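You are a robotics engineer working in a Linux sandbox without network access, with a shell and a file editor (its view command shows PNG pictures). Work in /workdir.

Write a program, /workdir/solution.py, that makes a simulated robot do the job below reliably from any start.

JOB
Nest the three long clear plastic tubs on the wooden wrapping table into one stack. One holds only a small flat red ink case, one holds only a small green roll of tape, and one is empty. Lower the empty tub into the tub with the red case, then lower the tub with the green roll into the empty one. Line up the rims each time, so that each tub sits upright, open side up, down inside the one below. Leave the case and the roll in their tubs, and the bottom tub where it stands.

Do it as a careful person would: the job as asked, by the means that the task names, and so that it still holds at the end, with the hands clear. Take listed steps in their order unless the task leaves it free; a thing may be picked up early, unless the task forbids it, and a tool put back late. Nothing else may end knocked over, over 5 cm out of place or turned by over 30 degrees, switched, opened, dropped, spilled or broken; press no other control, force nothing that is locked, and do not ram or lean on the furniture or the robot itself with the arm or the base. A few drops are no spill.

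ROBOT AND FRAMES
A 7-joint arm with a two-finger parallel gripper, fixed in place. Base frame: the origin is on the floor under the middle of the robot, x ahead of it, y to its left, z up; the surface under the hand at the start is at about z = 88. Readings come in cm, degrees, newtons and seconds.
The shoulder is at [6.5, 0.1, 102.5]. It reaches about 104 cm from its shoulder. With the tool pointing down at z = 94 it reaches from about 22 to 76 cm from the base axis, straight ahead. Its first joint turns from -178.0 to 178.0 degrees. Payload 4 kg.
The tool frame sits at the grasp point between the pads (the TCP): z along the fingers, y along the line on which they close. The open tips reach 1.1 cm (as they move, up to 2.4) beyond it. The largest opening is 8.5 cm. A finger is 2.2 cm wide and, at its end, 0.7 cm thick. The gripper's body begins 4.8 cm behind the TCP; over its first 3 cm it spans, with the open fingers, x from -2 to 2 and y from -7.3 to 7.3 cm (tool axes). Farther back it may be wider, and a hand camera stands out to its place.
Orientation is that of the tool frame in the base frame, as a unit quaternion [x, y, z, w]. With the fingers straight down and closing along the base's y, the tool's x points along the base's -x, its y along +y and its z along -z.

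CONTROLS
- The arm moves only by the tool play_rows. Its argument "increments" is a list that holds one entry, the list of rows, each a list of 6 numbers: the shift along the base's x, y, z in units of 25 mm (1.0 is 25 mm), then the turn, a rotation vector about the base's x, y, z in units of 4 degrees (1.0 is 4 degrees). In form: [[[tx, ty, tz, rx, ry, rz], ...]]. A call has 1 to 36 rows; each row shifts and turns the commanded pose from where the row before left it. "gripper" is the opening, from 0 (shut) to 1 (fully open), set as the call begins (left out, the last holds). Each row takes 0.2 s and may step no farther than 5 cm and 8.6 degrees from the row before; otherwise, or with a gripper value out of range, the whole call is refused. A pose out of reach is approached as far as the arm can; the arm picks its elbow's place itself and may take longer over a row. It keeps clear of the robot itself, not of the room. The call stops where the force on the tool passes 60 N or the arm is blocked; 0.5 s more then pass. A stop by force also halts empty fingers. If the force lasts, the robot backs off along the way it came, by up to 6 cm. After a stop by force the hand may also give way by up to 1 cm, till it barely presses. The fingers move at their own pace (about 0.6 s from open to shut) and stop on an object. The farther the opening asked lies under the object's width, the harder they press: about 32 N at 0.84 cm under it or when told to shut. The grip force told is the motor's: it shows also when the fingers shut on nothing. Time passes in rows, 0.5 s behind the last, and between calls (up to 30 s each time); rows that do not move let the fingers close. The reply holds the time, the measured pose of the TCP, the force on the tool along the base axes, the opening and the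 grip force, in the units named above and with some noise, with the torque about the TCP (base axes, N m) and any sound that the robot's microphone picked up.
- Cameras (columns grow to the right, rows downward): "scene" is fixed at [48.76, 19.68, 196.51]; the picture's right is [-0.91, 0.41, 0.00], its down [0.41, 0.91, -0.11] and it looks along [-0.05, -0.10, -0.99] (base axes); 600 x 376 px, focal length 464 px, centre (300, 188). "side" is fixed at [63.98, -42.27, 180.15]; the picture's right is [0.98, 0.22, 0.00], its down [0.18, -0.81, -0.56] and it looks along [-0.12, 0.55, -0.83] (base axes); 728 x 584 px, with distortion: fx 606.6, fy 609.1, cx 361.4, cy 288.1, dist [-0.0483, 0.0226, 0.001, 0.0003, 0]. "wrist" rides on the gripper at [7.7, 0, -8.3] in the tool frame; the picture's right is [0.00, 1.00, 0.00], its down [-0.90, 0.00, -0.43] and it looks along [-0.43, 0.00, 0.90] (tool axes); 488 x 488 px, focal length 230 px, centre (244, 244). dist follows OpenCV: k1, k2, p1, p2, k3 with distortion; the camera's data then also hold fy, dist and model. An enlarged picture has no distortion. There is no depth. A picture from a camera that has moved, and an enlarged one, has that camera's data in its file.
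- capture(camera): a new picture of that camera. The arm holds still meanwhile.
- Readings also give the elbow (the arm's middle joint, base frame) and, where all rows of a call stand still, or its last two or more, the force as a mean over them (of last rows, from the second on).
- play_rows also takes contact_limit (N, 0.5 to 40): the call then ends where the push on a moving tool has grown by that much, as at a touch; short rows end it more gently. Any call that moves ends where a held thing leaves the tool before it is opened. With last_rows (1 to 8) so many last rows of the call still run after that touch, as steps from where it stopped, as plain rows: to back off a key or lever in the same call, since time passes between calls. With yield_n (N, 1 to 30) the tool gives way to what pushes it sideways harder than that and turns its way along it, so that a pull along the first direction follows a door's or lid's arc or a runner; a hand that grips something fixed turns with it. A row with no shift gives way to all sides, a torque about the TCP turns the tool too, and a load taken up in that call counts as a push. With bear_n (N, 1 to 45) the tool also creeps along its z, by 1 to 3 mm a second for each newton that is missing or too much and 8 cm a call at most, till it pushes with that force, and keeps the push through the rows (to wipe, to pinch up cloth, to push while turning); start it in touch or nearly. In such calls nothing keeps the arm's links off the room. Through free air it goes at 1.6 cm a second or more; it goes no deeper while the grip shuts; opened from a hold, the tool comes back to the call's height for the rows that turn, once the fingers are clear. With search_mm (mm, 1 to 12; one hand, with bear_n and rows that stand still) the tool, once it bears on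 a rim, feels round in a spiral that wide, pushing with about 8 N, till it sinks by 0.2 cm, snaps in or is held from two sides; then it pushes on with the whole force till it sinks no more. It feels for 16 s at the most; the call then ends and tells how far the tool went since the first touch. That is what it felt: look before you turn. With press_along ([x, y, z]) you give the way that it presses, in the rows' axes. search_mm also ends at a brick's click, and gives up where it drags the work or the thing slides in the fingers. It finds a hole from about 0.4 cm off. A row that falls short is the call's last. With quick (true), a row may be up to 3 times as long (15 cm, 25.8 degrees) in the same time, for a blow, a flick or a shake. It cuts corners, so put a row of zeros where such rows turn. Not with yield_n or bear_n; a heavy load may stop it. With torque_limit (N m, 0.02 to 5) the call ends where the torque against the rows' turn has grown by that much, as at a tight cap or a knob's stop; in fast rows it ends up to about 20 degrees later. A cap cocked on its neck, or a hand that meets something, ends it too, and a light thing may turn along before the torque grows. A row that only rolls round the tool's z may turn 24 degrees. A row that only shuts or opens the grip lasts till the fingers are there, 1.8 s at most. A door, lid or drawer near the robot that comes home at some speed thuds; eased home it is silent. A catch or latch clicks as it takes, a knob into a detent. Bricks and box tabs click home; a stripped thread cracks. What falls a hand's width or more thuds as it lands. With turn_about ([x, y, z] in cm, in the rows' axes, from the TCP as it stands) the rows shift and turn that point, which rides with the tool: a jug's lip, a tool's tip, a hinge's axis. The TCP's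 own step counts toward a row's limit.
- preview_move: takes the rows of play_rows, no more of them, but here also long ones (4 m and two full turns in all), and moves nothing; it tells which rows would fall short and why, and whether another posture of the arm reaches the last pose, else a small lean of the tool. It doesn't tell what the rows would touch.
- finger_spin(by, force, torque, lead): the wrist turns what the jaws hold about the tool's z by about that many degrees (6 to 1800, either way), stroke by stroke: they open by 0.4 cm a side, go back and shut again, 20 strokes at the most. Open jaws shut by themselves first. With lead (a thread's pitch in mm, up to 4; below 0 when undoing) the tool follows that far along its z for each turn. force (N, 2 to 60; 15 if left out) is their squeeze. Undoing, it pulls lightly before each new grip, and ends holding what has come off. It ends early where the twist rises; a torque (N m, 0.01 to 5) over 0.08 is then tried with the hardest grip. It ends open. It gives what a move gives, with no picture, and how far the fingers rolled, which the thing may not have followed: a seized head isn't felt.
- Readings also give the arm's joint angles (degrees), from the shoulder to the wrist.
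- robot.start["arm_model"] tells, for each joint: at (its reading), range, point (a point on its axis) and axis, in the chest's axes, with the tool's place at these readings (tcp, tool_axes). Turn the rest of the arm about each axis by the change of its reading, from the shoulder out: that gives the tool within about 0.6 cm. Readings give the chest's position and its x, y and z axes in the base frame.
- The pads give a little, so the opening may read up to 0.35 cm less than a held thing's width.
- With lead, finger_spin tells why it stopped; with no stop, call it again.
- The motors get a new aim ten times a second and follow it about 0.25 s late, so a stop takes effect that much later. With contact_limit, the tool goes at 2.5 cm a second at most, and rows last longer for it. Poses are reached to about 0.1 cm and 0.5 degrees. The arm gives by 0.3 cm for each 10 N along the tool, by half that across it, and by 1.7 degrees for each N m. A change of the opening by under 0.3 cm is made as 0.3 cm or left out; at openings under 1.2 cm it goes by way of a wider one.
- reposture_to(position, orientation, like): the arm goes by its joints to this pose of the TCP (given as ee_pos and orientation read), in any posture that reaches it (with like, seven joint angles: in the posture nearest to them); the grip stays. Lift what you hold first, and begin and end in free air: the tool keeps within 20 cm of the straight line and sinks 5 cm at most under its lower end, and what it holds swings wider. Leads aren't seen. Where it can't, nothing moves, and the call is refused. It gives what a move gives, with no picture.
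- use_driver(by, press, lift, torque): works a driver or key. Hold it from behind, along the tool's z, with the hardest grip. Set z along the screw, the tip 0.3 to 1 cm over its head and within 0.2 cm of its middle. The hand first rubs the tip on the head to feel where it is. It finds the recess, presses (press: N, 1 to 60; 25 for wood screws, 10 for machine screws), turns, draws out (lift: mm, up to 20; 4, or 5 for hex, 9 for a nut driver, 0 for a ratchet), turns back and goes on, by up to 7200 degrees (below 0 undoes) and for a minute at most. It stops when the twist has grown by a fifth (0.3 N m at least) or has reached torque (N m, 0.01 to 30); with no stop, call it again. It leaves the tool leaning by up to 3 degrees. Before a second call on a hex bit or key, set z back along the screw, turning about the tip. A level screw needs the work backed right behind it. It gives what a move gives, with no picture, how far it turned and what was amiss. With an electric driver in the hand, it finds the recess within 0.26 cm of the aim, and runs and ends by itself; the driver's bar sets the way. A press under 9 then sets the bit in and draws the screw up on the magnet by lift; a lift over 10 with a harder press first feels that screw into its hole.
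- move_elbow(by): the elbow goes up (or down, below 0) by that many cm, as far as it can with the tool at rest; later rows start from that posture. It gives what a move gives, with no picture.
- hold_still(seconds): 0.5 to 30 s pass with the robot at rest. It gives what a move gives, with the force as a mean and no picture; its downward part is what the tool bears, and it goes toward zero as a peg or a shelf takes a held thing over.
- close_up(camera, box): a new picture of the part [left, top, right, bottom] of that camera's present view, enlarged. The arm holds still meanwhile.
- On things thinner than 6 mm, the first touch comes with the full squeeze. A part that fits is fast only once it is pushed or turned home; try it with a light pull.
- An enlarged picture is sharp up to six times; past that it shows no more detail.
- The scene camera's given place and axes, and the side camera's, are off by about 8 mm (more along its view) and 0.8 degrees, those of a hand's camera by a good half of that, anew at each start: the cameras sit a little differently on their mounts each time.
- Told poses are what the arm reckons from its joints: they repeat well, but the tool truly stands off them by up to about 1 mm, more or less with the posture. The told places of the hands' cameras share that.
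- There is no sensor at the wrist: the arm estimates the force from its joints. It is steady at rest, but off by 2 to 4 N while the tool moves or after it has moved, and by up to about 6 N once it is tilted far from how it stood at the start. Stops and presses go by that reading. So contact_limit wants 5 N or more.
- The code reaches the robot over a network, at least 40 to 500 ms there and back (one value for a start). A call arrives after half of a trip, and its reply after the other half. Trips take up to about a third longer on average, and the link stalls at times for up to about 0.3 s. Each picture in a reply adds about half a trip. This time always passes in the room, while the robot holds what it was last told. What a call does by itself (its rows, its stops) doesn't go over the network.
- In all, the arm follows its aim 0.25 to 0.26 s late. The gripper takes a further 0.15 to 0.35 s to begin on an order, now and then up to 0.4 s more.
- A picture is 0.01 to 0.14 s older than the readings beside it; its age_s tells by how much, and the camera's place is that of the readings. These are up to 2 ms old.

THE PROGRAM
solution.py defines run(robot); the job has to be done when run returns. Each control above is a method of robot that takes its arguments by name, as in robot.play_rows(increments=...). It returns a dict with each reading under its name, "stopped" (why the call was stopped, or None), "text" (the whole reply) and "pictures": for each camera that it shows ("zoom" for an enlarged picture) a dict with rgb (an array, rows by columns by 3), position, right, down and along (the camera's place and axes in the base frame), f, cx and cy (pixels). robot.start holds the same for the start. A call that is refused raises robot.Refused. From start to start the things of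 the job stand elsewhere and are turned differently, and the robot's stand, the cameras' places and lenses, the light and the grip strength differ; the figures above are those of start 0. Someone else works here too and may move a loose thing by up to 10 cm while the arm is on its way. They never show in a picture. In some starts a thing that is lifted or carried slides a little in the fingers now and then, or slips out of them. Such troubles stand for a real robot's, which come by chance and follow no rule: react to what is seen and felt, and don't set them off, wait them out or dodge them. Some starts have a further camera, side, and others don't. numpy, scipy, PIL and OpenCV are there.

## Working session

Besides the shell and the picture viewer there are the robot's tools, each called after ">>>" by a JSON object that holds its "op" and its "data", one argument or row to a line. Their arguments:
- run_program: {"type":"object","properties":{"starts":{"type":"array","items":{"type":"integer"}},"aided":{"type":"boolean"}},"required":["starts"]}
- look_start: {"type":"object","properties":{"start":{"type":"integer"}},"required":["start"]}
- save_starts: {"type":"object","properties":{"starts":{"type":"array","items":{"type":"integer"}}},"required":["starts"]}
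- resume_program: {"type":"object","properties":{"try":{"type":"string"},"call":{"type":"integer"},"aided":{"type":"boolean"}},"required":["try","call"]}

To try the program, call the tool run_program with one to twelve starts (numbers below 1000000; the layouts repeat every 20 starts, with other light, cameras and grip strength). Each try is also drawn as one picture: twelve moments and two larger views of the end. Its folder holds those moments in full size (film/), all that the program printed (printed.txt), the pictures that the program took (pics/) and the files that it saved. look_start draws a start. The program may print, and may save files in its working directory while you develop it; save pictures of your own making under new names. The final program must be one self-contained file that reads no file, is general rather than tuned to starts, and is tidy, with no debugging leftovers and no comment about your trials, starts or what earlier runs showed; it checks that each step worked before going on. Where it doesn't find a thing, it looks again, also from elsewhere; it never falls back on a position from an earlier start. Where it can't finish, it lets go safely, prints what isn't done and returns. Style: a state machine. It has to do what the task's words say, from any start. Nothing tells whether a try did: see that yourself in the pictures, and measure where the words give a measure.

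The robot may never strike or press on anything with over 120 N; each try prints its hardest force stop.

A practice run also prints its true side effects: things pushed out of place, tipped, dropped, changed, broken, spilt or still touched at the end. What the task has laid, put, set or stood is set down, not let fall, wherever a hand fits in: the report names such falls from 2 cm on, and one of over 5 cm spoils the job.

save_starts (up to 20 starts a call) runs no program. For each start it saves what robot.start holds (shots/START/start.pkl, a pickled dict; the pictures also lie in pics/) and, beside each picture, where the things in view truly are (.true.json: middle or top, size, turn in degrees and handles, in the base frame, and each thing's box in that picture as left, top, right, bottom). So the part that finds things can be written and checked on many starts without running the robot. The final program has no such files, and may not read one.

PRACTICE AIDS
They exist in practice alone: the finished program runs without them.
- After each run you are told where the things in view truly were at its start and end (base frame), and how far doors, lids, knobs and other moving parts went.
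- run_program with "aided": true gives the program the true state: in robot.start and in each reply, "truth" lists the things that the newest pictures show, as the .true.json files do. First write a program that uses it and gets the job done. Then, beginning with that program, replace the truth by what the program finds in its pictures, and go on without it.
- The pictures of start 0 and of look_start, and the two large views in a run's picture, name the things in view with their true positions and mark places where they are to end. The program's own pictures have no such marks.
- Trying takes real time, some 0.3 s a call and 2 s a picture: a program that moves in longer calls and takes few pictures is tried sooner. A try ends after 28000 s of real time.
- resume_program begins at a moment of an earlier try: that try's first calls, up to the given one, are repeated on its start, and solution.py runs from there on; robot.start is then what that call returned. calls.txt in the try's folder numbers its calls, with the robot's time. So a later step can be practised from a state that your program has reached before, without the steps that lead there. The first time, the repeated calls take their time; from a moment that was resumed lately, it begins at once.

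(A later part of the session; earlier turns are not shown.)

```bash
cd /workdir && wc -l src/*.py && cat dev/build.sh && cat src/a_geometry.py src/b_vision.py
```

```text
  118 src/a_geometry.py
  388 src/b_vision.py
  146 src/c_motion.py
  394 src/d_job.py
 1046 src/final.py
 2092 total
#!/bin/bash
cd /workdir; cat src/[a-d]_*.py > src/final.py
if [ "$1" = final ]; then cp src/final.py solution.py; else cat src/final.py dev/trace.py > solution.py; fi
python3 -m py_compile solution.py && rm -rf __pycache__ && wc -l solution.py
"""Nest three clear tubs: the empty one into the one with the red case, then the one with
the green roll into the empty one.

Each tub is found by fitting its edges in the pictures, pinched at the middle of a long wall,
measured again in the hand, and lowered into the stack by touch.

Lengths are in cm and angles in degrees. A pose is a 4 x 4 matrix in the base frame. A tub's
own frame lies in the middle of its rim, with x along the tub and z up.
"""

import itertools
import math
from collections import Counter, namedtuple

import cv2
import numpy as np
from scipy.spatial.transform import Rotation

# ------------------------------------------------------------------------------ geometry

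HALF_L, HALF_W, HEIGHT, WALL, TAPER = 16.0, 8.5, 13.0, 0.5, 1.2
NEST = WALL * HEIGHT / TAPER    # how far a nested tub's rim stands over the one below
TABLE_Z = 88.0
RIM_Z = TABLE_Z + HEIGHT
CORNERS = np.array([[sx * (HALF_L - inset), sy * (HALF_W - inset), z]
                    for inset, z in ((0, 0), (TAPER, -HEIGHT)) for sx in (1, -1) for sy in (1, -1)])

X, Y, UP = np.eye(3)
DOWN = np.diag([1.0, -1.0, -1.0])   # the tool pointing down, its camera ahead of it


def turn(axis, degrees):
    return cv2.Rodrigues(np.asarray(axis, float) * math.radians(degrees))[0]


def rotvec(rotation):
    return np.degrees(Rotation.from_matrix(rotation).as_rotvec())


def frame(rotation=np.eye(3), position=(0, 0, 0)):
    pose = np.eye(4)
    pose[:3, :3], pose[:3, 3] = rotation, position
    return pose


def inverse(pose):
    return frame(pose[:3, :3].T, -pose[:3, :3].T @ pose[:3, 3])


def apply(pose, points):
    return points @ pose[:3, :3].T + pose[:3, 3]


def raised(pose, height, along=UP):
    return frame(pose[:3, :3], pose[:3, 3] + height * along)


def upright(x, y, z, yaw):
    return frame(turn(UP, yaw), (x, y, z))


def wrap(angle):
    return (angle + 180) % 360 - 180


def yaw_of(pose):
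    return math.degrees(math.atan2(pose[1, 0], pose[0, 0]))


def tilt_of(pose):
    return math.degrees(math.acos(min(1.0, pose[2, 2])))


def bearing_of(pose):
    return math.degrees(math.atan2(pose[1, 3], pose[0, 3]))


def twist_of(pose):
    """How far the pose's x axis is turned from pointing away from the robot."""
    return wrap(yaw_of(pose) - bearing_of(pose))


def facing_like(pose, other):
    """The same tub, its frame turned end for end if that brings it nearer to the other."""
    return pose if pose[:3, 0] @ other[:3, 0] > 0 else pose @ frame(turn(UP, 180))


def difference(a, b):
    """The shift and the rotation vector that take pose a to pose b."""
    return b[:3, 3] - a[:3, 3], rotvec(b[:3, :3] @ a[:3, :3].T)


def blend(a, b, share):
    shift, spin = difference(a, b)
    return frame(turn(spin, share) @ a[:3, :3], a[:3, 3] + share * shift)


def distance(a, b):
    """How far apart two poses are, seen from above."""
    return np.linalg.norm(a[:2, 3] - b[:2, 3])


def mismatch(a, b):
    """How far the corners of a tub in two poses lie apart at most, seen from above."""
    return np.linalg.norm((apply(a, CORNERS) - apply(b, CORNERS))[:, :2], axis=1).max()


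def underside(tub):
    return apply(tub, CORNERS)[:, 2].min()


def clearance(points, tub):
    """The least distance from the points to the box that a tub fills down to the table."""
    local = apply(inverse(tub), points)
    beyond = np.c_[np.abs(local[:, :2]) - (HALF_L, HALF_W), local[:, 2]]
    return (np.linalg.norm(np.maximum(beyond, 0), axis=1) + np.minimum(beyond.max(1), 0)).min()


# -------------------------------------------------------------------------------- vision

# An edge that runs round a tub: how far it stands out from the top of the wall, its corner
# radius, its height over the rim, and whether the picture gets milkier (1) or clearer (-1)
# across it, going outward.
Edge = namedtuple("Edge", "grow radius z sign")
RIM = Edge(0.82, 4.69, 0.0, -1)
RIM_INSIDE = Edge(0.2, 4.4, -0.2, 1)
RIB = Edge(0.41, 4.47, -3.05, -1)
RIB_INSIDE = Edge(-0.2, 4.1, -3.35, 1)
FLOOR = Edge(-2.22, 3.06, -12.8, 1)

# How far a fit may leave its first guess: three shifts, three turns.
ON_TABLE = (3, 3, 0.01, 0.01, 0.01, 5)
UNCALIBRATED = (3, 3, 1, 0.7, 0.7, 5)
IN_HAND = (0.3, 0.12, 2, 2.5, 4, 0.5)
LOOSE = (3, 3, 3, 8, 8, 8)

ALL_YAWS = np.arange(0, 180, 3.0)

Matches = namedtuple("Matches", "view body points pixels normals scale shown")


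class Outline:
    """Points along one edge of a tub, with their outward normals."""

    def __init__(self, edge, rise=0.0, spacing=1.0):
        self.edge, self.z = edge, edge.z + rise
        angles = np.radians([0, 30, 60, 90])
        middle = np.array([HALF_L, HALF_W]) + edge.grow - edge.radius
        corner = middle + edge.radius * np.c_[np.cos(angles), np.sin(angles)]
        half = np.vstack([corner, corner[::-1] * (-1, 1)])
        vertices = np.vstack([half, -half])
        points, normals = [], []
        for a, b in zip(vertices, np.roll(vertices, -1, axis=0)):
            length = np.linalg.norm(b - a)
            count = max(1, round(length / spacing))
            for share in (np.arange(count) + 0.5) / count:
                points.append([*(a + share * (b - a)), self.z])
                normals.append([(b[1] - a[1]) / length, (a[0] - b[0]) / length, 0])
        self.points, self.normals = np.array(points), np.array(normals)

    def seen_from(self, eye):
        """The points that show their usual contrast from there: point, normal and sign."""
        above = eye[2] - self.z
        keep = np.full(len(self.points), above > 1)
        if self.edge is FLOOR:
            keep &= ((eye - self.points) * self.normals).sum(1) < 0.03 * above
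        return np.c_[self.points, self.normals, np.full(len(keep), self.edge.sign)][keep]


def stack_outlines(count, spacing=1.0):
    """The edges of so many nested tubs on the table, in the frame of the lowest."""
    return [Outline(FLOOR, 0, spacing)] + [Outline(RIM, i * NEST, spacing) for i in range(count)]


TOP_OUTLINES = [Outline(edge) for edge in (RIM, RIM_INSIDE, RIB, RIB_INSIDE)]


def nudge(change):
    return frame(turn(change[3:], 1), change[:3])


class Mount:
    """How far a camera sits off the pose that is told for it."""

    def __init__(self, error):
        self.spread = error * np.array([1, 1, 1.5, 1, 1, 1])
        self.change = np.zeros(6)
        self.calibrated = False


class Body:
    """A tub or a stack whose pose is being fitted. It turns about the pivot, a point of its own."""

    def __init__(self, outlines, guess, spread, pivot=(0, 0, 0)):
        self.outlines, self.guess = outlines, guess
        self.spread, self.pivot = np.array(spread, float), np.array(pivot, float)
        self.change = np.zeros(6)

    @property
    def pose(self):
        about = frame(position=self.pivot)
        return self.guess @ about @ nudge(self.change) @ inverse(about)


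class View:
    """One picture. Clear plastic shows in it as 'milk': blue gained over the red of the wood."""

    def __init__(self, picture, mount, fingers):
        self.rgb = picture["rgb"].astype(np.float32)
        self.mount, self.focal = mount, picture["f"]
        self.centre = np.array([picture["cx"], picture["cy"]]) - 0.5
        axes = np.column_stack([picture[axis] for axis in ("right", "down", "along")])
        self.told = frame(Rotation.from_matrix(axes).as_matrix(), picture["position"])
        self.milk = cv2.GaussianBlur(self.rgb[..., 2] - 0.5 * self.rgb[..., 0], (0, 0), 0.8)
        self.usable = np.zeros(self.milk.shape, np.float32)
        self.usable[3:-3, 3:-3] = 1
        if fingers:
            low = np.arange(len(self.milk))[:, None] > self.centre[1]
            dark = cv2.dilate(((self.rgb.max(2) < 60) & low).astype(np.uint8), np.ones((9, 9)))
            self.usable[np.maximum.accumulate(dark, axis=0) > 0] = 0

    @property
    def pose(self):
        return self.told @ nudge(self.mount.change)

    def local(self, points):
        return apply(inverse(self.pose), points)

    def pixels(self, points):
        local = self.local(points)
        depth = local[..., 2:]
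        return np.where(depth > 1, self.centre + self.focal * local[..., :2] / np.maximum(depth, 1), -99)


def sample(image, pixels):
    pixels = pixels.astype(np.float32)
    return cv2.remap(image, pixels[..., 0], pixels[..., 1], cv2.INTER_LINEAR)


def score_places(views, outlines, around, reach, yaws, cell):
    """Slide the outlines over the plane of a pose. Returns the places, with the best score and
    yaw at each."""
    span, pad = int(reach / cell), int(20 / cell)
    steps = np.arange(-span - pad, span + pad + 1) * cell
    x, y = np.meshgrid(steps, steps)
    size = 2 * span + 1
    scores = np.zeros((len(yaws), size, size), np.float32)
    for view, outline in itertools.product(views, outlines):
        pixels = view.pixels(apply(around, np.dstack([x, y, np.full_like(x, outline.z)])))
        gy, gx = np.gradient(outline.edge.sign * cv2.GaussianBlur(sample(view.milk, pixels), (0, 0), 0.8))
        slope = np.hypot(gx, gy) + 1e-3
        strength = slope / (slope + 3) * cv2.erode(sample(view.usable, pixels), np.ones((3, 3)))
        responses = {}
        for score, yaw in zip(scores, yaws):
            places = np.rint(outline.points @ turn(UP, yaw).T / cell).astype(int) + pad
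            headings = yaw + np.degrees(np.arctan2(outline.normals[:, 1], outline.normals[:, 0]))
            for (i, j, _), heading in zip(places, np.rint(headings / 6) * 6 % 360):
                if heading not in responses:
                    angle = math.radians(heading)
                    agreement = np.maximum(gx * math.cos(angle) + gy * math.sin(angle), 0) / slope
                    responses[heading] = strength * agreement ** 6
                score += responses[heading][j:j + size, i:i + size]
    places = np.dstack([x, y, np.zeros_like(x)])[pad:-pad, pad:-pad]
    best = scores.max(0) / sum(len(outline.points) for outline in outlines) / len(views)
    return places, best * (np.linalg.norm(places, axis=2) <= reach), yaws[scores.argmax(0)]


def propose(views, outlines, around, reach, yaws, most=1, least=0.04, cell=0.4):
    """The best-scoring poses within reach of a pose, none overlapping, each with its score."""
    places, score, yaw = score_places(views, outlines, around, reach, yaws, cell)
    proposals = []
    while len(proposals) < most and score.max() > least:
        peak = np.unravel_index(score.argmax(), score.shape)
        pose = upright(*places[peak], yaw[peak])
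        proposals.append((score[peak], around @ pose))
        offsets = np.abs(apply(inverse(pose), places))
        score[(offsets[..., 0] < HALF_L + 6) & (offsets[..., 1] < HALF_W + 6)] = 0
    return proposals


def best_first(scored):
    """The items of (score, item) pairs, in falling order of score."""
    return [item for _, item in sorted(scored, key=lambda pair: -pair[0])]


def match(view, body, reach):
    """For the points of the body's outlines, the best edge in the picture within reach."""
    pose = body.pose
    eye = apply(inverse(pose), view.pose[:3, 3])
    table = np.vstack([outline.seen_from(eye) for outline in body.outlines])
    if len(table):
        table = table[sample(view.usable, view.pixels(apply(pose, table[None, :, :3])))[0] > 0.99]
    points, outward, sign = table[:, :3], table[:, 3:6], table[:, 6:]
    pixels = view.pixels(apply(pose, points))
    scale = view.focal / view.local(apply(pose, points))[:, 2]
    if not len(points):
        return Matches(view, body, points, pixels, pixels, scale, 0)

    along = view.pixels(apply(pose, points + 0.05 * np.cross(UP, outward))) - pixels
    along /= np.linalg.norm(along, axis=1, keepdims=True) + 1e-9
    normals = np.c_[along[:, 1], -along[:, 0]]
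    beyond = view.pixels(apply(pose, points + 0.05 * outward)) - pixels
    normals *= np.sign((beyond * normals).sum(1, keepdims=True))

    ticks = np.arange(-13, 14)
    step = np.maximum(reach * scale / 12, 0.25)[:, None]
    line = pixels[:, None] + (ticks * step)[..., None] * normals[:, None]
    rise = sign * sum(side * sample(view.milk, line + (side * np.maximum(step, 1) * normals + slide * along)[:, None])
                      for side in (1, -1) for slide in (-2, 0, 2)) / 3
    before, top, after = rise[:, :-2], rise[:, 1:-1], rise[:, 2:]
    peaks = (top >= before) & (top > after) & (top > 2.5)
    merit = peaks * np.sqrt(np.abs(top)) * (1 - 0.6 * (ticks[1:-1] / 12) ** 2)
    offsets = step * (ticks[1:-1] + (after - before) / np.maximum(4 * top - 2 * before - 2 * after, 1e-6))
    found = pixels + np.take_along_axis(offsets, merit.argmax(1)[:, None], 1) * normals
    keep = peaks.any(1)
    return Matches(view, body, points[keep], found[keep], normals[keep], scale[keep], len(points))


def misses(matches):
    """How far the model lies off each matched edge, in pixels, and how far it may."""
    model = matches.view.pixels(apply(matches.body.pose, matches.points))
    return ((model - matches.pixels) * matches.normals).sum(1), np.maximum(0.1 * matches.scale, 1)


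def adjust(all_matches, unknowns, softness):
    """One robust Gauss-Newton step for the given bodies and mounts. Returns the uncertainty
    that is left, one row for each."""
    slots = {unknown: slice(6 * i, 6 * i + 6) for i, unknown in enumerate(unknowns)}
    prior = np.concatenate([unknown.spread for unknown in unknowns]) ** -2.0
    normal = np.diag(prior)
    pull = prior * np.concatenate([unknown.change for unknown in unknowns])
    for matches in all_matches:
        view, body = matches.view, matches.body
        local = view.local(apply(body.pose, matches.points))
        inward = -(matches.normals * local[:, :2]).sum(1) / local[:, 2]
        slope = np.c_[matches.normals, inward] * view.focal / local[:, 2:]
        jacobian = np.zeros((len(local), len(prior)))
        if view.mount in slots:
            jacobian[:, slots[view.mount]] = -np.c_[slope, np.radians(np.cross(local, slope))]
        slope = slope @ view.pose[:3, :3].T @ body.pose[:3, :3]
        jacobian[:, slots[body]] = np.c_[slope, np.radians(np.cross(matches.points - body.pivot, slope))]
        miss, noise = misses(matches)
        weight = (2 * noise) ** -2.0 / (1 + (miss / (noise * softness)) ** 2)
        normal += jacobian.T @ (weight[:, None] * jacobian)
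        pull += jacobian.T @ (weight * miss)
    covariance = np.linalg.inv(normal)
    for unknown in unknowns:
        unknown.change = unknown.change - covariance[slots[unknown]] @ pull
    return np.sqrt(np.diag(covariance)).reshape(-1, 6)


def support(all_matches):
    """How many of the model's points lie on an edge, and which share of those in view that is."""
    hits = sum(int((np.abs(miss) < noise).sum()) for miss, noise in map(misses, all_matches))
    return hits, hits / max(1, sum(matches.shown for matches in all_matches))


Fit = namedtuple("Fit", "pose hits share doubt matches")


def fit(views, body, reaches=(0.9, 0.6, 0.4, 0.3)):
    """Pull a body onto the edges in the views."""
    for reach in reaches:
        all_matches = [match(view, body, reach) for view in views]
        adjust(all_matches, [body], 4 * reach)
        doubt = adjust(all_matches, [body], 4 * reach)[0]
    return Fit(body.pose, *support(all_matches), doubt, all_matches)


def locate(views, count, guess, reach=12, spread=ON_TABLE, share=0.6):
    """The fit of a stack of so many tubs that stands near the guess, or None."""
    coarse, fine = stack_outlines(count, 2.0), stack_outlines(count)
    proposed = [pose for view in views for _, pose in propose([view], coarse, guess, reach, np.arange(-24, 25, 2.0))]
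    fits = [fit(views, Body(fine, pose, spread)) for pose in (*proposed, guess)]
    sound = [f for f in fits if f.hits >= 30 and f.share >= share and f.doubt[:2].max() < 0.3]
    return max(sound, key=lambda f: f.hits, default=None)


def locate_held(views, tool, grip):
    """The fit of the tub in the hand, which may have slid down and swung in the fingers, or None."""
    fits = []
    for slide, pitch in itertools.product(np.arange(0, 4, 0.8), (0, -5, 5)):
        body = Body(TOP_OUTLINES, tool @ inverse(grip), IN_HAND, pivot=grip[:3, 3])
        body.change[:] = 0, -np.sign(grip[1, 3]) * slide * TAPER / HEIGHT, -slide, 0, pitch, 0
        result = fit(views, body, (0.6, 0.4, 0.3))
        fits.append((result.hits - 0.5 * ((body.change / body.spread) ** 2).sum(), result))
    best = best_first(fits)[0]
    return best if best.hits >= 30 and max(best.share, support(best.matches[:1])[1]) >= 0.35 else None


def locate_askew(views, mouth):
    """The fit of a tub that lies askew in the mouth of the stack or on top of it, or None."""
    coarse, proposals, fits = [Outline(RIM, 0, 2.0)], [], []
    for height, roll, pitch in itertools.product(np.arange(7, 15, 1.5), range(-40, 41, 8), range(-16, 17, 8)):
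        plane = mouth @ nudge((0, 0, height, roll, pitch, 0))
        proposals += propose(views, coarse, plane, 10, np.arange(-24, 25, 4.0), cell=0.8)
    for pose in best_first(proposals)[:120]:
        rough = fit(views, Body(TOP_OUTLINES[:1], pose, LOOSE), (1.2, 0.9, 0.6))
        fits.append(fit(views, Body(TOP_OUTLINES, rough.pose, LOOSE), (0.5, 0.4, 0.3)))
    sound = [f for f in fits if f.share >= 0.4 and f.pose[2, 3] > mouth[2, 3] + NEST - 1]
    return max(sound, key=lambda f: f.hits, default=None)


def confirm(view, tub, share):
    """The fit of a tub's top edges at the height and tilt of the given pose, or None."""
    found = fit([view], Body(TOP_OUTLINES, tub, ON_TABLE), (0.5, 0.4, 0.3))
    return found if found.hits >= 25 and found.share >= share else None


def contents(view, tub, cell=0.2):
    """What a tub on the table holds: 'red', 'green' or 'empty'; None if the view doesn't tell."""
    x, y = np.meshgrid(np.arange(-13, 13, cell), np.arange(-6, 6, cell))
    pixels = view.pixels(apply(tub, np.dstack([x, y, np.full_like(x, 1.5 - HEIGHT)])))
    shown = sample(view.usable, pixels) > 0.99
    if shown.mean() < 0.5:
        return None
    hue, saturation, value = cv2.cvtColor(sample(view.rgb, pixels) / 255, cv2.COLOR_RGB2HSV)[shown].T
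    hue = wrap(hue - np.median(hue))
    red = ((-50 < hue) & (hue < -13) & (saturation > 0.3) & (value > 0.2)).sum() * cell ** 2
    green = ((30 < hue) & (hue < 130) & (saturation > 0.2) & (value > 0.15)).sum() * cell ** 2
    if max(red, green) > 3:
        return "red" if red > green else "green"
    return "empty" if shown.mean() > 0.85 else None


def tool_pose(reading):
    return frame(Rotation.from_quat(reading["orientation"]).as_matrix(), reading["ee_pos"])


class Eyes:
    """The robot's cameras. All pictures are taken as close-ups, which have no distortion."""

    def __init__(self, robot):
        self.robot = robot
        self.first = {name: View(picture, Mount(0.45 if name == "wrist" else 0.8), False)
                      for name, picture in robot.start["pictures"].items()}
        self.mounts = {name: view.mount for name, view in self.first.items()}
        self.camera_in_tool = inverse(tool_pose(robot.start)) @ self.first["wrist"].told

    def take(self, name, points=None):
        """A view of the given points, or of all that the camera sees; None if they are out of it."""
        size = np.array(self.first[name].milk.shape[::-1], float)
        low, high = np.zeros(2), size
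        if points is not None:
            pixels = self.first[name].pixels(points)
            margin = 0.08 * np.ptp(pixels, axis=0).max() + 4
            low, high = np.maximum(pixels.min(0) - margin, 0), np.minimum(pixels.max(0) + margin, size)
        if (high - low).min() < 20:
            return None
        reply = self.robot.close_up(camera=name, box=[*low.tolist(), *high.tolist()])
        return View(reply["pictures"]["zoom"], self.mounts[name], name == "wrist")

    def wrist(self):
        return self.take("wrist")

    def fixed(self, tubs=(), calibrated=False):
        """Views from the cameras that don't move, enlarged round the given tubs."""
        points = np.vstack([apply(tub, CORNERS) for tub in tubs]) if len(tubs) else None
        views = [self.take(name, points) for name, mount in self.mounts.items()
                 if name != "wrist" and (mount.calibrated or not calibrated)]
        return [view for view in views if view]

    def calibrate(self, views, tubs):
        """Fit the tubs and the cameras' mounts together. Returns the tubs' poses, or None if the
        views don't agree."""
        mounts = list(self.mounts.values())
        bodies = {role: Body(stack_outlines(1), pose, ON_TABLE) for role, pose in tubs.items()}
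        sightings = []
        for view, body in itertools.product(views, bodies.values()):
            alone = locate([view], 1, body.guess, 5, UNCALIBRATED)
            if alone and alone.hits >= 60:
                sightings.append(alone.matches[0]._replace(body=body))
        for softness in (30, 10, 3, 1.5):
            adjust(sightings, [*bodies.values(), *mounts], softness)
        for reach in (0.4, 0.3, 0.3):
            sightings = [match(s.view, s.body, reach) for s in sightings]
            adjust(sightings, [*bodies.values(), *mounts], 1.2)

        agreeing = [s for s in sightings if support([s])[1] >= 0.55]
        by_wrist = Counter(s.body for s in agreeing if s.view.mount is self.mounts["wrist"])
        if len(agreeing) < 0.8 * len(sightings) or by_wrist[bodies["red"]] < 3:
            for mount in mounts:
                mount.change = np.zeros(6)
            return None
        for sighting in agreeing:
            sighting.view.mount.calibrated = True
        return {role: body.pose for role, body in bodies.items()}

    def viewpoints(self, tub, twist, lowest, distance_off):
        """Tool poses from which the wrist camera looks into a tub, the best first."""
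        wrist, ranked = self.first["wrist"], []
        for lean, extra in itertools.product(range(0, 51, 10), (0, -20, 20)):
            rotation = turn(UP, bearing_of(tub)) @ turn(Y, -lean) @ turn(UP, twist + extra) @ DOWN
            camera = frame(rotation) @ self.camera_in_tool
            position = tub[:3, 3] - distance_off * camera[:3, :3] @ (0, -0.24, 0.97) - camera[:3, 3]
            radius = np.linalg.norm(position[:2])
            position[:2] *= np.clip(radius, *LOOK_RADII) / radius
            position[2] = max(position[2], lowest)
            tool = frame(rotation, position)
            local = apply(inverse(tool @ self.camera_in_tool) @ tub, TOP_OUTLINES[0].points)
            column, row = (wrist.focal * local[:, :2] / np.maximum(local[:, 2:], 1) / wrist.centre).T
            shown = ((np.abs(column) < 1) & (row > -1) & (row < 0.2)).mean()
            ranked.append((shown - (lean + abs(extra)) / 100, tool))
        return best_first(ranked)
```

```bash
cd /workdir && cat src/c_motion.py src/d_job.py
```

```text
# -------------------------------------------------------------------------------- motion

LOOK_RADII = (38, 56)   # the hand stays this far from the base while it only looks
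GRIP_DEPTH = 2.0        # the grasp point under the rim; deeper, a fingertip would meet the rim below
TRIAL_LIFT = 4.0        # a tub is first lifted this far, to check the hold
CARRY_GAP = 6.0         # the held tub's floor over the stack while it is carried
AIM_GAP = 1.5           # ... while it is lined up
ENTRY_GAP = -2.5        # ... once it has entered
OPEN, ASTRIDE, EASED, SHUT = 1.0, 0.45, 0.3, 0.0

# Points on the outside of the hand, in the tool frame, with the fingers astride a wall.
HAND = np.array([(sx * x, sy * y, z) for sx in (1, -1) for sy in (1, -1)
                 for x, y, z in ((1.1, 2.5, 2.4), (1.1, 2.5, 0), (2, 3.5, -2), (2, 5, -4.8), (2, 7, -7.8))]
                + [(x, sy * y, z) for sy in (1, 0, -1) for x, y, z in ((10, 2.5, -6.5), (-9, 4.5, -13))])

# One way to carry a tub: which ends of source and stack point ahead, which long wall is held,
# how far the fingers point along it, and how far the tub leans outward at the top of the lift.
Way = namedtuple("Way", "source_flip stack_flip side pitch lean")


def grip_of(way):
    """The tool in the tub's frame as it pinches the middle of a long wall."""
    slant = math.degrees(math.atan2(TAPER, HEIGHT))
    across = HALF_W - WALL / 2 - GRIP_DEPTH * TAPER / HEIGHT
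    return frame(turn(X, -way.side * slant) @ turn(Y, -way.pitch) @ DOWN, (0, way.side * across, -GRIP_DEPTH))


def flipped(pose, flip):
    """A tub's frame with x pointing away from the robot, then turned by flip."""
    return pose @ frame(turn(UP, flip + 180 * (abs(twist_of(pose)) > 90)))


def ranked_ways(source, mouth, others):
    """The ways to carry a tub to the stack's mouth that keep the hand off the others, best first."""
    ranked = []
    for way in itertools.product((0, 180), (0, 180), (1, -1), (30, 20, 10, 0), (0, 8, 16)):
        way = Way(*way)
        start, end = flipped(source, way.source_flip), flipped(mouth, way.stack_flip)
        twists = abs(twist_of(start)), abs(twist_of(end))
        spin = abs(wrap(yaw_of(end) - yaw_of(start)))
        room = min(clearance(apply(start @ grip_of(way), HAND), other) for other in others)
        if room > 0.3 and spin < 165 and max(twists) < 150:
            cost = spin / 30 + sum(twists) / 60 - way.pitch / 10 + way.lean / 2 + 2 * max(0, 3 - room)
            ranked.append((cost, way))
    return [way for _, way in sorted(ranked)]


def over(mouth, gap):
    """The pose of a tub that is lined up with the stack, its floor so far over the mouth."""
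    return raised(mouth, HEIGHT + gap)


def lifted(source, mouth, lean):
    """The pose of a tub that is lifted from its place to the height for carrying."""
    axis = turn(UP, bearing_of(source)) @ Y
    pose = frame(turn(axis, -lean) @ source[:3, :3], source[:3, 3])
    return raised(pose, mouth[2, 3] + CARRY_GAP - underside(pose))


def glide(start, end):
    """Poses along the straight way between two poses."""
    shift, spin = difference(start, end)
    count = int(max(np.linalg.norm(shift) / 8, np.linalg.norm(spin) / 25)) + 1
    return [blend(start, end, (i + 1) / count) for i in range(count)]


def arc(start, end, lowest):
    """Tool poses that rise to a safe height and swing round the base, without winding up the wrist."""
    start = raised(start, max(0, lowest - start[2, 3]))
    polar = [np.array([np.linalg.norm(p[:2, 3]), bearing_of(p), twist_of(p), p[2, 3]]) for p in (start, end)]
    unturned = [frame(turn(UP, -yaw_of(p)) @ p[:3, :3]) for p in (start, end)]
    poses = [start]
    for share in (0.25, 0.5, 0.75, 1):
        radius, bearing, twist, z = polar[0] + share * (polar[1] - polar[0])
        place = upright(*(turn(UP, bearing) @ (radius, 0, z)), bearing + twist)
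        poses.append(place @ blend(*unturned, share))
    return poses


class Arm:
    """The arm and its gripper."""

    def __init__(self, robot):
        self.robot, self.reading = robot, robot.start

    @property
    def pose(self):
        return tool_pose(self.reading)

    @property
    def holds(self):
        """Whether something keeps the fingers from shutting."""
        return self.reading["grip_width"] > 0.2

    @property
    def pinches_wall(self):
        return self.holds and self.reading["grip_width"] < 2 * WALL

    def rows(self, poses, step, angle):
        rows = []
        for a, b in zip([self.pose, *poses], poses):
            shift, spin = difference(a, b)
            count = int(max(np.linalg.norm(shift) / step, np.linalg.norm(spin) / angle)) + 1
            rows += [(np.r_[shift / 2.5, spin / 4] / count).tolist()] * count
        return rows

    def can_follow(self, poses):
        try:
            return "would fall short" not in self.robot.preview_move(increments=[self.rows(poses, 100, 100)])
        except self.robot.Refused:
            return False

    def move(self, poses, step=3.0, angle=7.0, **options):
        """Follow the poses. True if the last one is reached with no stop."""
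        rows = self.rows(poses, step, angle)
        for first in range(0, len(rows), 36):
            self.reading = self.robot.play_rows(increments=[rows[first:first + 36]], **options)
            if self.reading["stopped"] or "out of reach" in self.reading["text"]:
                break
        shift, spin = difference(self.pose, poses[-1])
        return not self.reading["stopped"] and np.linalg.norm(shift) < 0.7 and np.linalg.norm(spin) < 2.5

    def carry(self, poses):
        return self.move(poses, step=2.0, angle=5.0)

    def feel(self, poses, force):
        """Follow the poses slowly, ending at a touch."""
        return self.move(poses, step=0.5, angle=2.0, contact_limit=force)

    def set_fingers(self, opening):
        self.reading = self.robot.play_rows(increments=[[[0.0] * 6]], gripper=opening)

    def unwind(self, lowest):
        """Rise, and take a posture with the elbow up and the wrist in the middle of its range."""
        self.move([raised(self.pose, max(0, lowest - self.pose[2, 3]))])
        bearing = bearing_of(self.pose)
        rotation = turn(UP, bearing) @ turn(Y, -10) @ DOWN
        try:
            self.reading = self.robot.reposture_to(
                position=(turn(UP, bearing) @ (50, 0, lowest)).tolist(),
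                orientation=Rotation.from_matrix(rotation).as_quat().tolist(),
                like=[bearing, 10, 0, 70, 0, 90, 0])
        except self.robot.Refused:
            self.move(arc(self.pose, frame(rotation, turn(UP, bearing) @ (50, 0, lowest)), lowest))


# ------------------------------------------------------------------------- state machine

class Job:
    """Each state is a method that does one step, checks it and returns the next state."""

    def __init__(self, robot):
        self.robot, self.arm, self.eyes = robot, Arm(robot), Eyes(robot)
        self.tubs = {}                      # where each tub stands, by what it holds
        self.todo = ["empty", "green"]      # the tubs that have yet to be nested, in order
        self.tries = Counter()              # how often each step was begun for the present tub
        self.failed_ways = set()
        self.way = None
        self.grip = None                    # the tool in the frame of the held tub, if one is held
        self.astray = False                 # whether the next tub may lie on top of the stack
        self.trouble = "it took too many steps"

    def run(self):
        state = self.prepare
        for _ in range(200):
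            try:
                state = state()
            except self.robot.Refused as refusal:
                state = self.fail(f"the robot refused a call ({refusal})")
            if state is None:
                break
        self.finish()

    # What is known

    @property
    def count(self):
        """How many tubs the stack has."""
        return 3 - len(self.todo)

    @property
    def source(self):
        return flipped(self.tubs[self.todo[0]], self.way.source_flip if self.way else 0)

    @property
    def mouth(self):
        """The rim of the stack's top tub."""
        base = flipped(self.tubs["red"], self.way.stack_flip if self.way else 0)
        return raised(base, (self.count - 1) * NEST)

    @property
    def held(self):
        return self.arm.pose @ inverse(self.grip)

    @property
    def slide(self):
        """How far the held tub has slid down in the fingers."""
        return self.grip[2, 3] + GRIP_DEPTH

    @property
    def safe_z(self):
        """The height at which the empty hand clears all tubs."""
        return RIM_Z + (self.count - 1) * NEST + (20 if self.astray else 12)

    # Helpers

    def worn_out(self, step, limit):
        self.tries[step] += 1
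        return self.tries[step] > limit

    def fail(self, trouble):
        self.trouble = trouble

    def look_at(self, tub, twist=0, distance_off=24):
        """Bring the wrist camera over a tub and return its view."""
        lowest = max(self.safe_z, tub[2, 3] + distance_off - 12)
        for tool in self.eyes.viewpoints(tub, twist, lowest, distance_off):
            route = arc(self.arm.pose, tool, self.safe_z)
            if self.arm.can_follow(route):
                self.arm.move(route)
                break
        else:
            self.arm.unwind(lowest)
        return self.eyes.wrist()

    def hints(self, views, around, reach):
        """The places in the views where a single tub seems to stand, the likeliest first."""
        return best_first(proposal for view in views
                          for proposal in propose([view], stack_outlines(1, 2.0), around, reach, ALL_YAWS, 4, 0.3))

    def is_free(self, place):
        """Whether the place is none of the other tubs'."""
        return all(distance(place, self.tubs[other]) > 12 for other in ("red", *self.todo[1:]))

    def measure_held(self):
        """Look how the tub lies in the hand. Returns the views, or None if it isn't seen there."""
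        views = [self.eyes.wrist(), *self.eyes.fixed([self.held], calibrated=True)]
        found = locate_held(views, self.arm.pose, grip_of(self.way))
        if not found:
            return None
        self.grip = inverse(found.pose) @ self.arm.pose
        return views

    def measure_stack(self, views):
        """Look where the stack stands now. True if it is seen."""
        guess = self.tubs["red"]
        found = locate(views[:1], self.count, guess) or locate(views, self.count, guess, share=0.45)
        if found:
            self.tubs["red"] = found.pose
        return bool(found)

    def drags_stack(self, views):
        """Whether the stack has left its place, as it does if the held tub is jammed in it."""
        found = locate(views[:1], self.count, self.tubs["red"])
        return not found or mismatch(found.pose, self.tubs["red"]) > 0.8

    def let_go(self):
        """Ease the fingers off the wall and draw them out upward."""
        self.grip = None
        self.arm.set_fingers(EASED)
        self.arm.move([raised(self.arm.pose, 8)], step=1.5)
        self.arm.set_fingers(OPEN)

    # States

    def prepare(self):
        self.arm.set_fingers(OPEN)
        self.arm.unwind(self.safe_z + 7)
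        return self.survey

    def survey(self):
        """Find the three tubs and tell them apart by what they hold."""
        self.tubs = {}
        for bearing, twist in ((None, 0), (0, 0), (35, 30), (70, 0), (-35, -30), (20, -60), (50, 60)):
            if bearing is not None:
                self.look_at(upright(*(turn(UP, bearing) @ (55, 0, RIM_Z)), 0), twist, 34)
            visited = []
            for hint in self.hints([*self.eyes.fixed(), self.eyes.wrist()], upright(25, 0, RIM_Z, 0), 75):
                if any(distance(hint, pose) < 12 for pose in [*visited, *self.tubs.values()]):
                    continue
                visited.append(hint)
                view = self.look_at(hint, twist)
                found = locate([view], 1, hint, spread=UNCALIBRATED, share=0.7)
                role = contents(view, found.pose) if found and found.hits >= 70 else None
                if role:
                    self.tubs[role] = upright(*found.pose[:2, 3], RIM_Z, yaw_of(found.pose))
                if len(self.tubs) == 3:
                    return self.calibrate
        return self.fail("the three tubs weren't found")

    def calibrate(self):
        """Look at the bottom tub from three sides, to learn how the cameras sit."""
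        if self.worn_out("calibrate", 4):
            return self.fail("the cameras' views don't agree")
        views = []
        for twist in (-70, 0, 70):
            views.append(self.look_at(self.tubs["red"], twist))
            if twist:
                views += self.eyes.fixed(list(self.tubs.values()))
        tubs = self.eyes.calibrate(views, self.tubs)
        if not tubs:
            return self.survey
        self.tubs = tubs
        return self.find_source

    def find_source(self):
        """Look where the next tub stands now."""
        role = self.todo[0]
        if self.worn_out("find", 10):
            return self.fail(f"the {role} tub couldn't be picked up and set in")
        self.way = None
        if distance(self.source, self.mouth) < 12:
            return self.verify
        found = locate([self.look_at(self.source)], 1, self.source)
        if not (found and self.is_free(found.pose)):
            return self.search
        self.tubs[role], self.astray = found.pose, False
        return self.plan

    def search(self):
        """The next tub isn't where it was: look for it all round, from several sides."""
        role = self.todo[0]
        last = upright(*self.tubs[role][:2, 3], RIM_Z, 0)
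        for twist in (0, -60, 60):
            views = [self.look_at(last, twist, 34), *self.eyes.fixed()]
            for hint in filter(self.is_free, self.hints(views, last, 45)):
                view = self.look_at(hint)
                found = locate([view], 1, hint, share=0.7)
                if found and self.is_free(found.pose) and contents(view, found.pose) in (role, "empty"):
                    self.tubs[role], self.astray = found.pose, False
                    return self.plan
        if self.worn_out("search", 1):
            return self.fail(f"the {role} tub was found neither standing on the table nor in the stack")
        return self.verify

    def find_askew(self):
        """Look whether the next tub lies askew in the stack, to take hold of it there."""
        role, self.astray = self.todo[0], True
        if self.worn_out("askew", 4):
            return self.fail(f"the {role} tub couldn't be set straight")
        top = raised(self.mouth, HEIGHT - 3)
        views = [self.look_at(top, twist, 30) for twist in (-40, 40)] + self.eyes.fixed([top], calibrated=True)
        self.measure_stack(views)
        found = locate_askew(views, self.mouth)
        if not found:
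            return self.search
        self.tubs[role] = found.pose
        return self.plan

    def plan(self):
        """Choose a grip with which the arm can go the whole way."""
        others = [self.mouth, *(self.tubs[other] for other in self.todo[1:])]
        for _ in range(2):
            for self.way in ranked_ways(self.tubs[self.todo[0]], self.mouth, others):
                if self.way in self.failed_ways:
                    continue
                grip, source, mouth = grip_of(self.way), self.source, self.mouth
                top = lifted(source, mouth, self.way.lean)
                tub_poses = [source, raised(source, TRIAL_LIFT), top, raised(top, 1.5),
                             *glide(top, over(mouth, CARRY_GAP + 2)), raised(mouth, NEST)]
                route = arc(self.arm.pose, self.ready_pose(), self.safe_z) + [tub @ grip for tub in tub_poses]
                if self.arm.can_follow(route):
                    return self.approach
            self.failed_ways.clear()
            self.arm.unwind(self.safe_z + 5)
        return self.fail(f"the arm can't carry the {self.todo[0]} tub from where it stands")

    def ready_pose(self):
        tool = self.source @ grip_of(self.way)
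        return raised(tool, max(12, self.safe_z - tool[2, 3]), self.source[:3, 2])

    def approach(self):
        """Come down astride the wall in stages, and see at each that the tub is still there."""
        role, grip, axis = self.todo[0], grip_of(self.way), self.source[:3, 2]
        arrived = self.arm.move(arc(self.arm.pose, self.ready_pose(), self.safe_z), gripper=ASTRIDE)
        for next_height, tolerance in ((6.5, 2.5), (0, 1.0), (None, 0.9)):
            view = self.eyes.wrist()
            found = confirm(view, self.source, 0.3) if self.astray else locate([view], 1, self.source)
            still_there = found and mismatch(found.pose, self.source) < tolerance
            if found and (next_height is not None or not still_there):
                self.tubs[role] = found.pose
            if still_there and not arrived:
                self.failed_ways.add(self.way)
            if not (still_there and arrived):
                self.arm.move([raised(self.arm.pose, max(0, self.safe_z - self.arm.pose[2, 3]), axis)], step=1.5)
                self.arm.set_fingers(OPEN)
                return self.find_source
            if next_height is not None:
                goal = [raised(self.source @ grip, next_height, axis)]
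                arrived = self.arm.move(goal) if next_height else self.arm.feel(goal, 10)
        return self.grasp

    def grasp(self):
        self.arm.set_fingers(SHUT)
        if not self.arm.pinches_wall:
            self.let_go()
            return self.find_source
        self.grip = grip_of(self.way)
        return self.lift

    def lift(self):
        """Lift a little, then to the height for carrying; take a new hold if the tub slides far."""
        top = lifted(self.source, self.mouth, self.way.lean)
        for goal, most_slide in ((raised(self.source, TRIAL_LIFT), 1.2), (top, 1.8)):
            arrived = self.arm.carry([goal @ self.grip])
            if not self.arm.holds:
                return self.lost
            views = self.measure_held()
            if not arrived or (views and self.astray and self.drags_stack(views)):
                self.failed_ways.add(self.way)
                return self.put_back
            if not views or (self.slide > most_slide and not self.worn_out("regrip", 3)):
                return self.put_back
        return self.carry

    def carry(self):
        top = raised(self.held, max(0, self.mouth[2, 3] + CARRY_GAP - 1 - underside(self.held)))
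        arrived = self.arm.carry([tub @ self.grip for tub in (top, *glide(top, over(self.mouth, CARRY_GAP)))])
        if not self.arm.holds:
            return self.lost
        if not arrived:
            self.failed_ways.add(self.way)
            return self.put_back
        self.tries["align"] = 0
        return self.align

    def align(self):
        """Measure the held tub and the stack, and line them up just over the mouth."""
        if not self.arm.holds:
            return self.lost
        views = self.measure_held()
        if not views or self.worn_out("align", 10):
            return self.put_back
        if not self.measure_stack(views):
            if self.worn_out("stack hidden", 2):
                return self.put_back
            self.arm.carry([over(self.mouth, CARRY_GAP) @ frame(position=(-4, 0, 0)) @ self.grip])
            return self.align
        error = mismatch(self.held, over(self.mouth, 0))
        gap = underside(self.held) - self.mouth[2, 3]
        if error < 0.5 and gap < AIM_GAP + 1:
            return self.enter
        if error > 2.5:
            self.arm.carry([tub @ self.grip for tub in (raised(self.held, max(0, 4 - gap)), over(self.mouth, 4))])
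        else:
            self.arm.feel([over(self.mouth, max(gap, AIM_GAP)) @ self.grip, over(self.mouth, AIM_GAP) @ self.grip], 7)
        return self.align

    def enter(self):
        """Lower the tub's floor into the mouth, and see that it went in."""
        gap = min(underside(self.held) - self.mouth[2, 3], AIM_GAP)
        free = self.arm.feel([over(self.mouth, height) @ self.grip for height in (max(gap, 0.5), ENTRY_GAP)], 7)
        if not self.arm.holds:
            return self.lost
        views = self.measure_held()
        if free and views and self.measure_stack(views) and mismatch(self.held, over(self.mouth, 0)) < 1.3:
            return self.seat
        return self.withdraw

    def seat(self):
        """Lower the tub till the one below bears it."""
        seat = raised(self.mouth, NEST)
        touched = not self.arm.feel([raised(seat, -1.0) @ self.grip], 7)
        if not self.arm.holds:
            return self.lost
        if touched and self.held[2, 3] < seat[2, 3] + 0.5:
            return self.release
        if self.measure_held() and self.held[2, 3] < seat[2, 3] + 0.7 and tilt_of(self.held) < 3:
            return self.release
        return self.withdraw

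    def withdraw(self):
        """The tub didn't go home: lift it out of the mouth to line it up again."""
        self.arm.carry([raised(self.arm.pose, max(0, self.mouth[2, 3] + 4 - underside(self.held)))])
        return self.put_back if self.worn_out("withdraw", 4) else self.align

    def release(self):
        self.let_go()
        return self.verify

    def verify(self):
        """See that the tub sits upright, down inside the one below."""
        for twist in (0, 50):
            view = self.look_at(raised(self.mouth, NEST), twist)
            stack = locate([view], self.count + 1, self.tubs["red"])
            if stack and confirm(view, raised(stack.pose, self.count * NEST), 0.45):
                self.tubs["red"], self.astray = stack.pose, False
                self.todo.pop(0)
                self.tries.clear()
                self.failed_ways.clear()
                return self.find_source if self.todo else None
        return self.find_askew

    def put_back(self):
        """Set the held tub down where it stood, to take it afresh."""
        if not self.arm.holds:
            return self.lost
        self.set_down()
        return self.find_stack

    def set_down(self):
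        if distance(self.held, self.source) > 3:
            top = raised(self.held, max(0, self.mouth[2, 3] + 4 - underside(self.held)))
            route = [top, *glide(top, lifted(self.source, self.mouth, self.way.lean))]
            self.arm.carry([tub @ self.grip for tub in route])
        if self.arm.holds:
            self.arm.feel([raised(self.source, height) @ self.grip
                           for height in (np.clip(underside(self.held) - TABLE_Z, 1, 6), -1.5)], 7)
        self.let_go()

    def find_stack(self):
        """Look where the stack stands now."""
        for twist in (0, 50, -50):
            if self.measure_stack([self.look_at(self.mouth, twist, 28), *self.eyes.fixed([self.mouth])]):
                return self.find_source
        return self.fail("the stack wasn't found again")

    def lost(self):
        """The tub has slipped out of the fingers: look for it under the hand."""
        place = upright(*self.held[:2, 3], RIM_Z, yaw_of(self.held))
        self.let_go()
        self.tubs[self.todo[0]], self.astray = place, True
        return self.find_source

    def finish(self):
        """Leave the hand empty and clear, and tell what isn't done."""
        try:
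            if self.grip is not None:
                self.set_down()
            self.arm.move([raised(self.arm.pose, max(0, self.safe_z - self.arm.pose[2, 3]))], gripper=OPEN)
        except self.robot.Refused as refusal:
            print(f"The hand couldn't be cleared: {refusal}")
        if self.todo:
            print(f"Not nested: the {' and the '.join(self.todo)} tub, as {self.trouble}.")
        else:
            print("The three tubs are nested.")


def run(robot):
    Job(robot).run()
```

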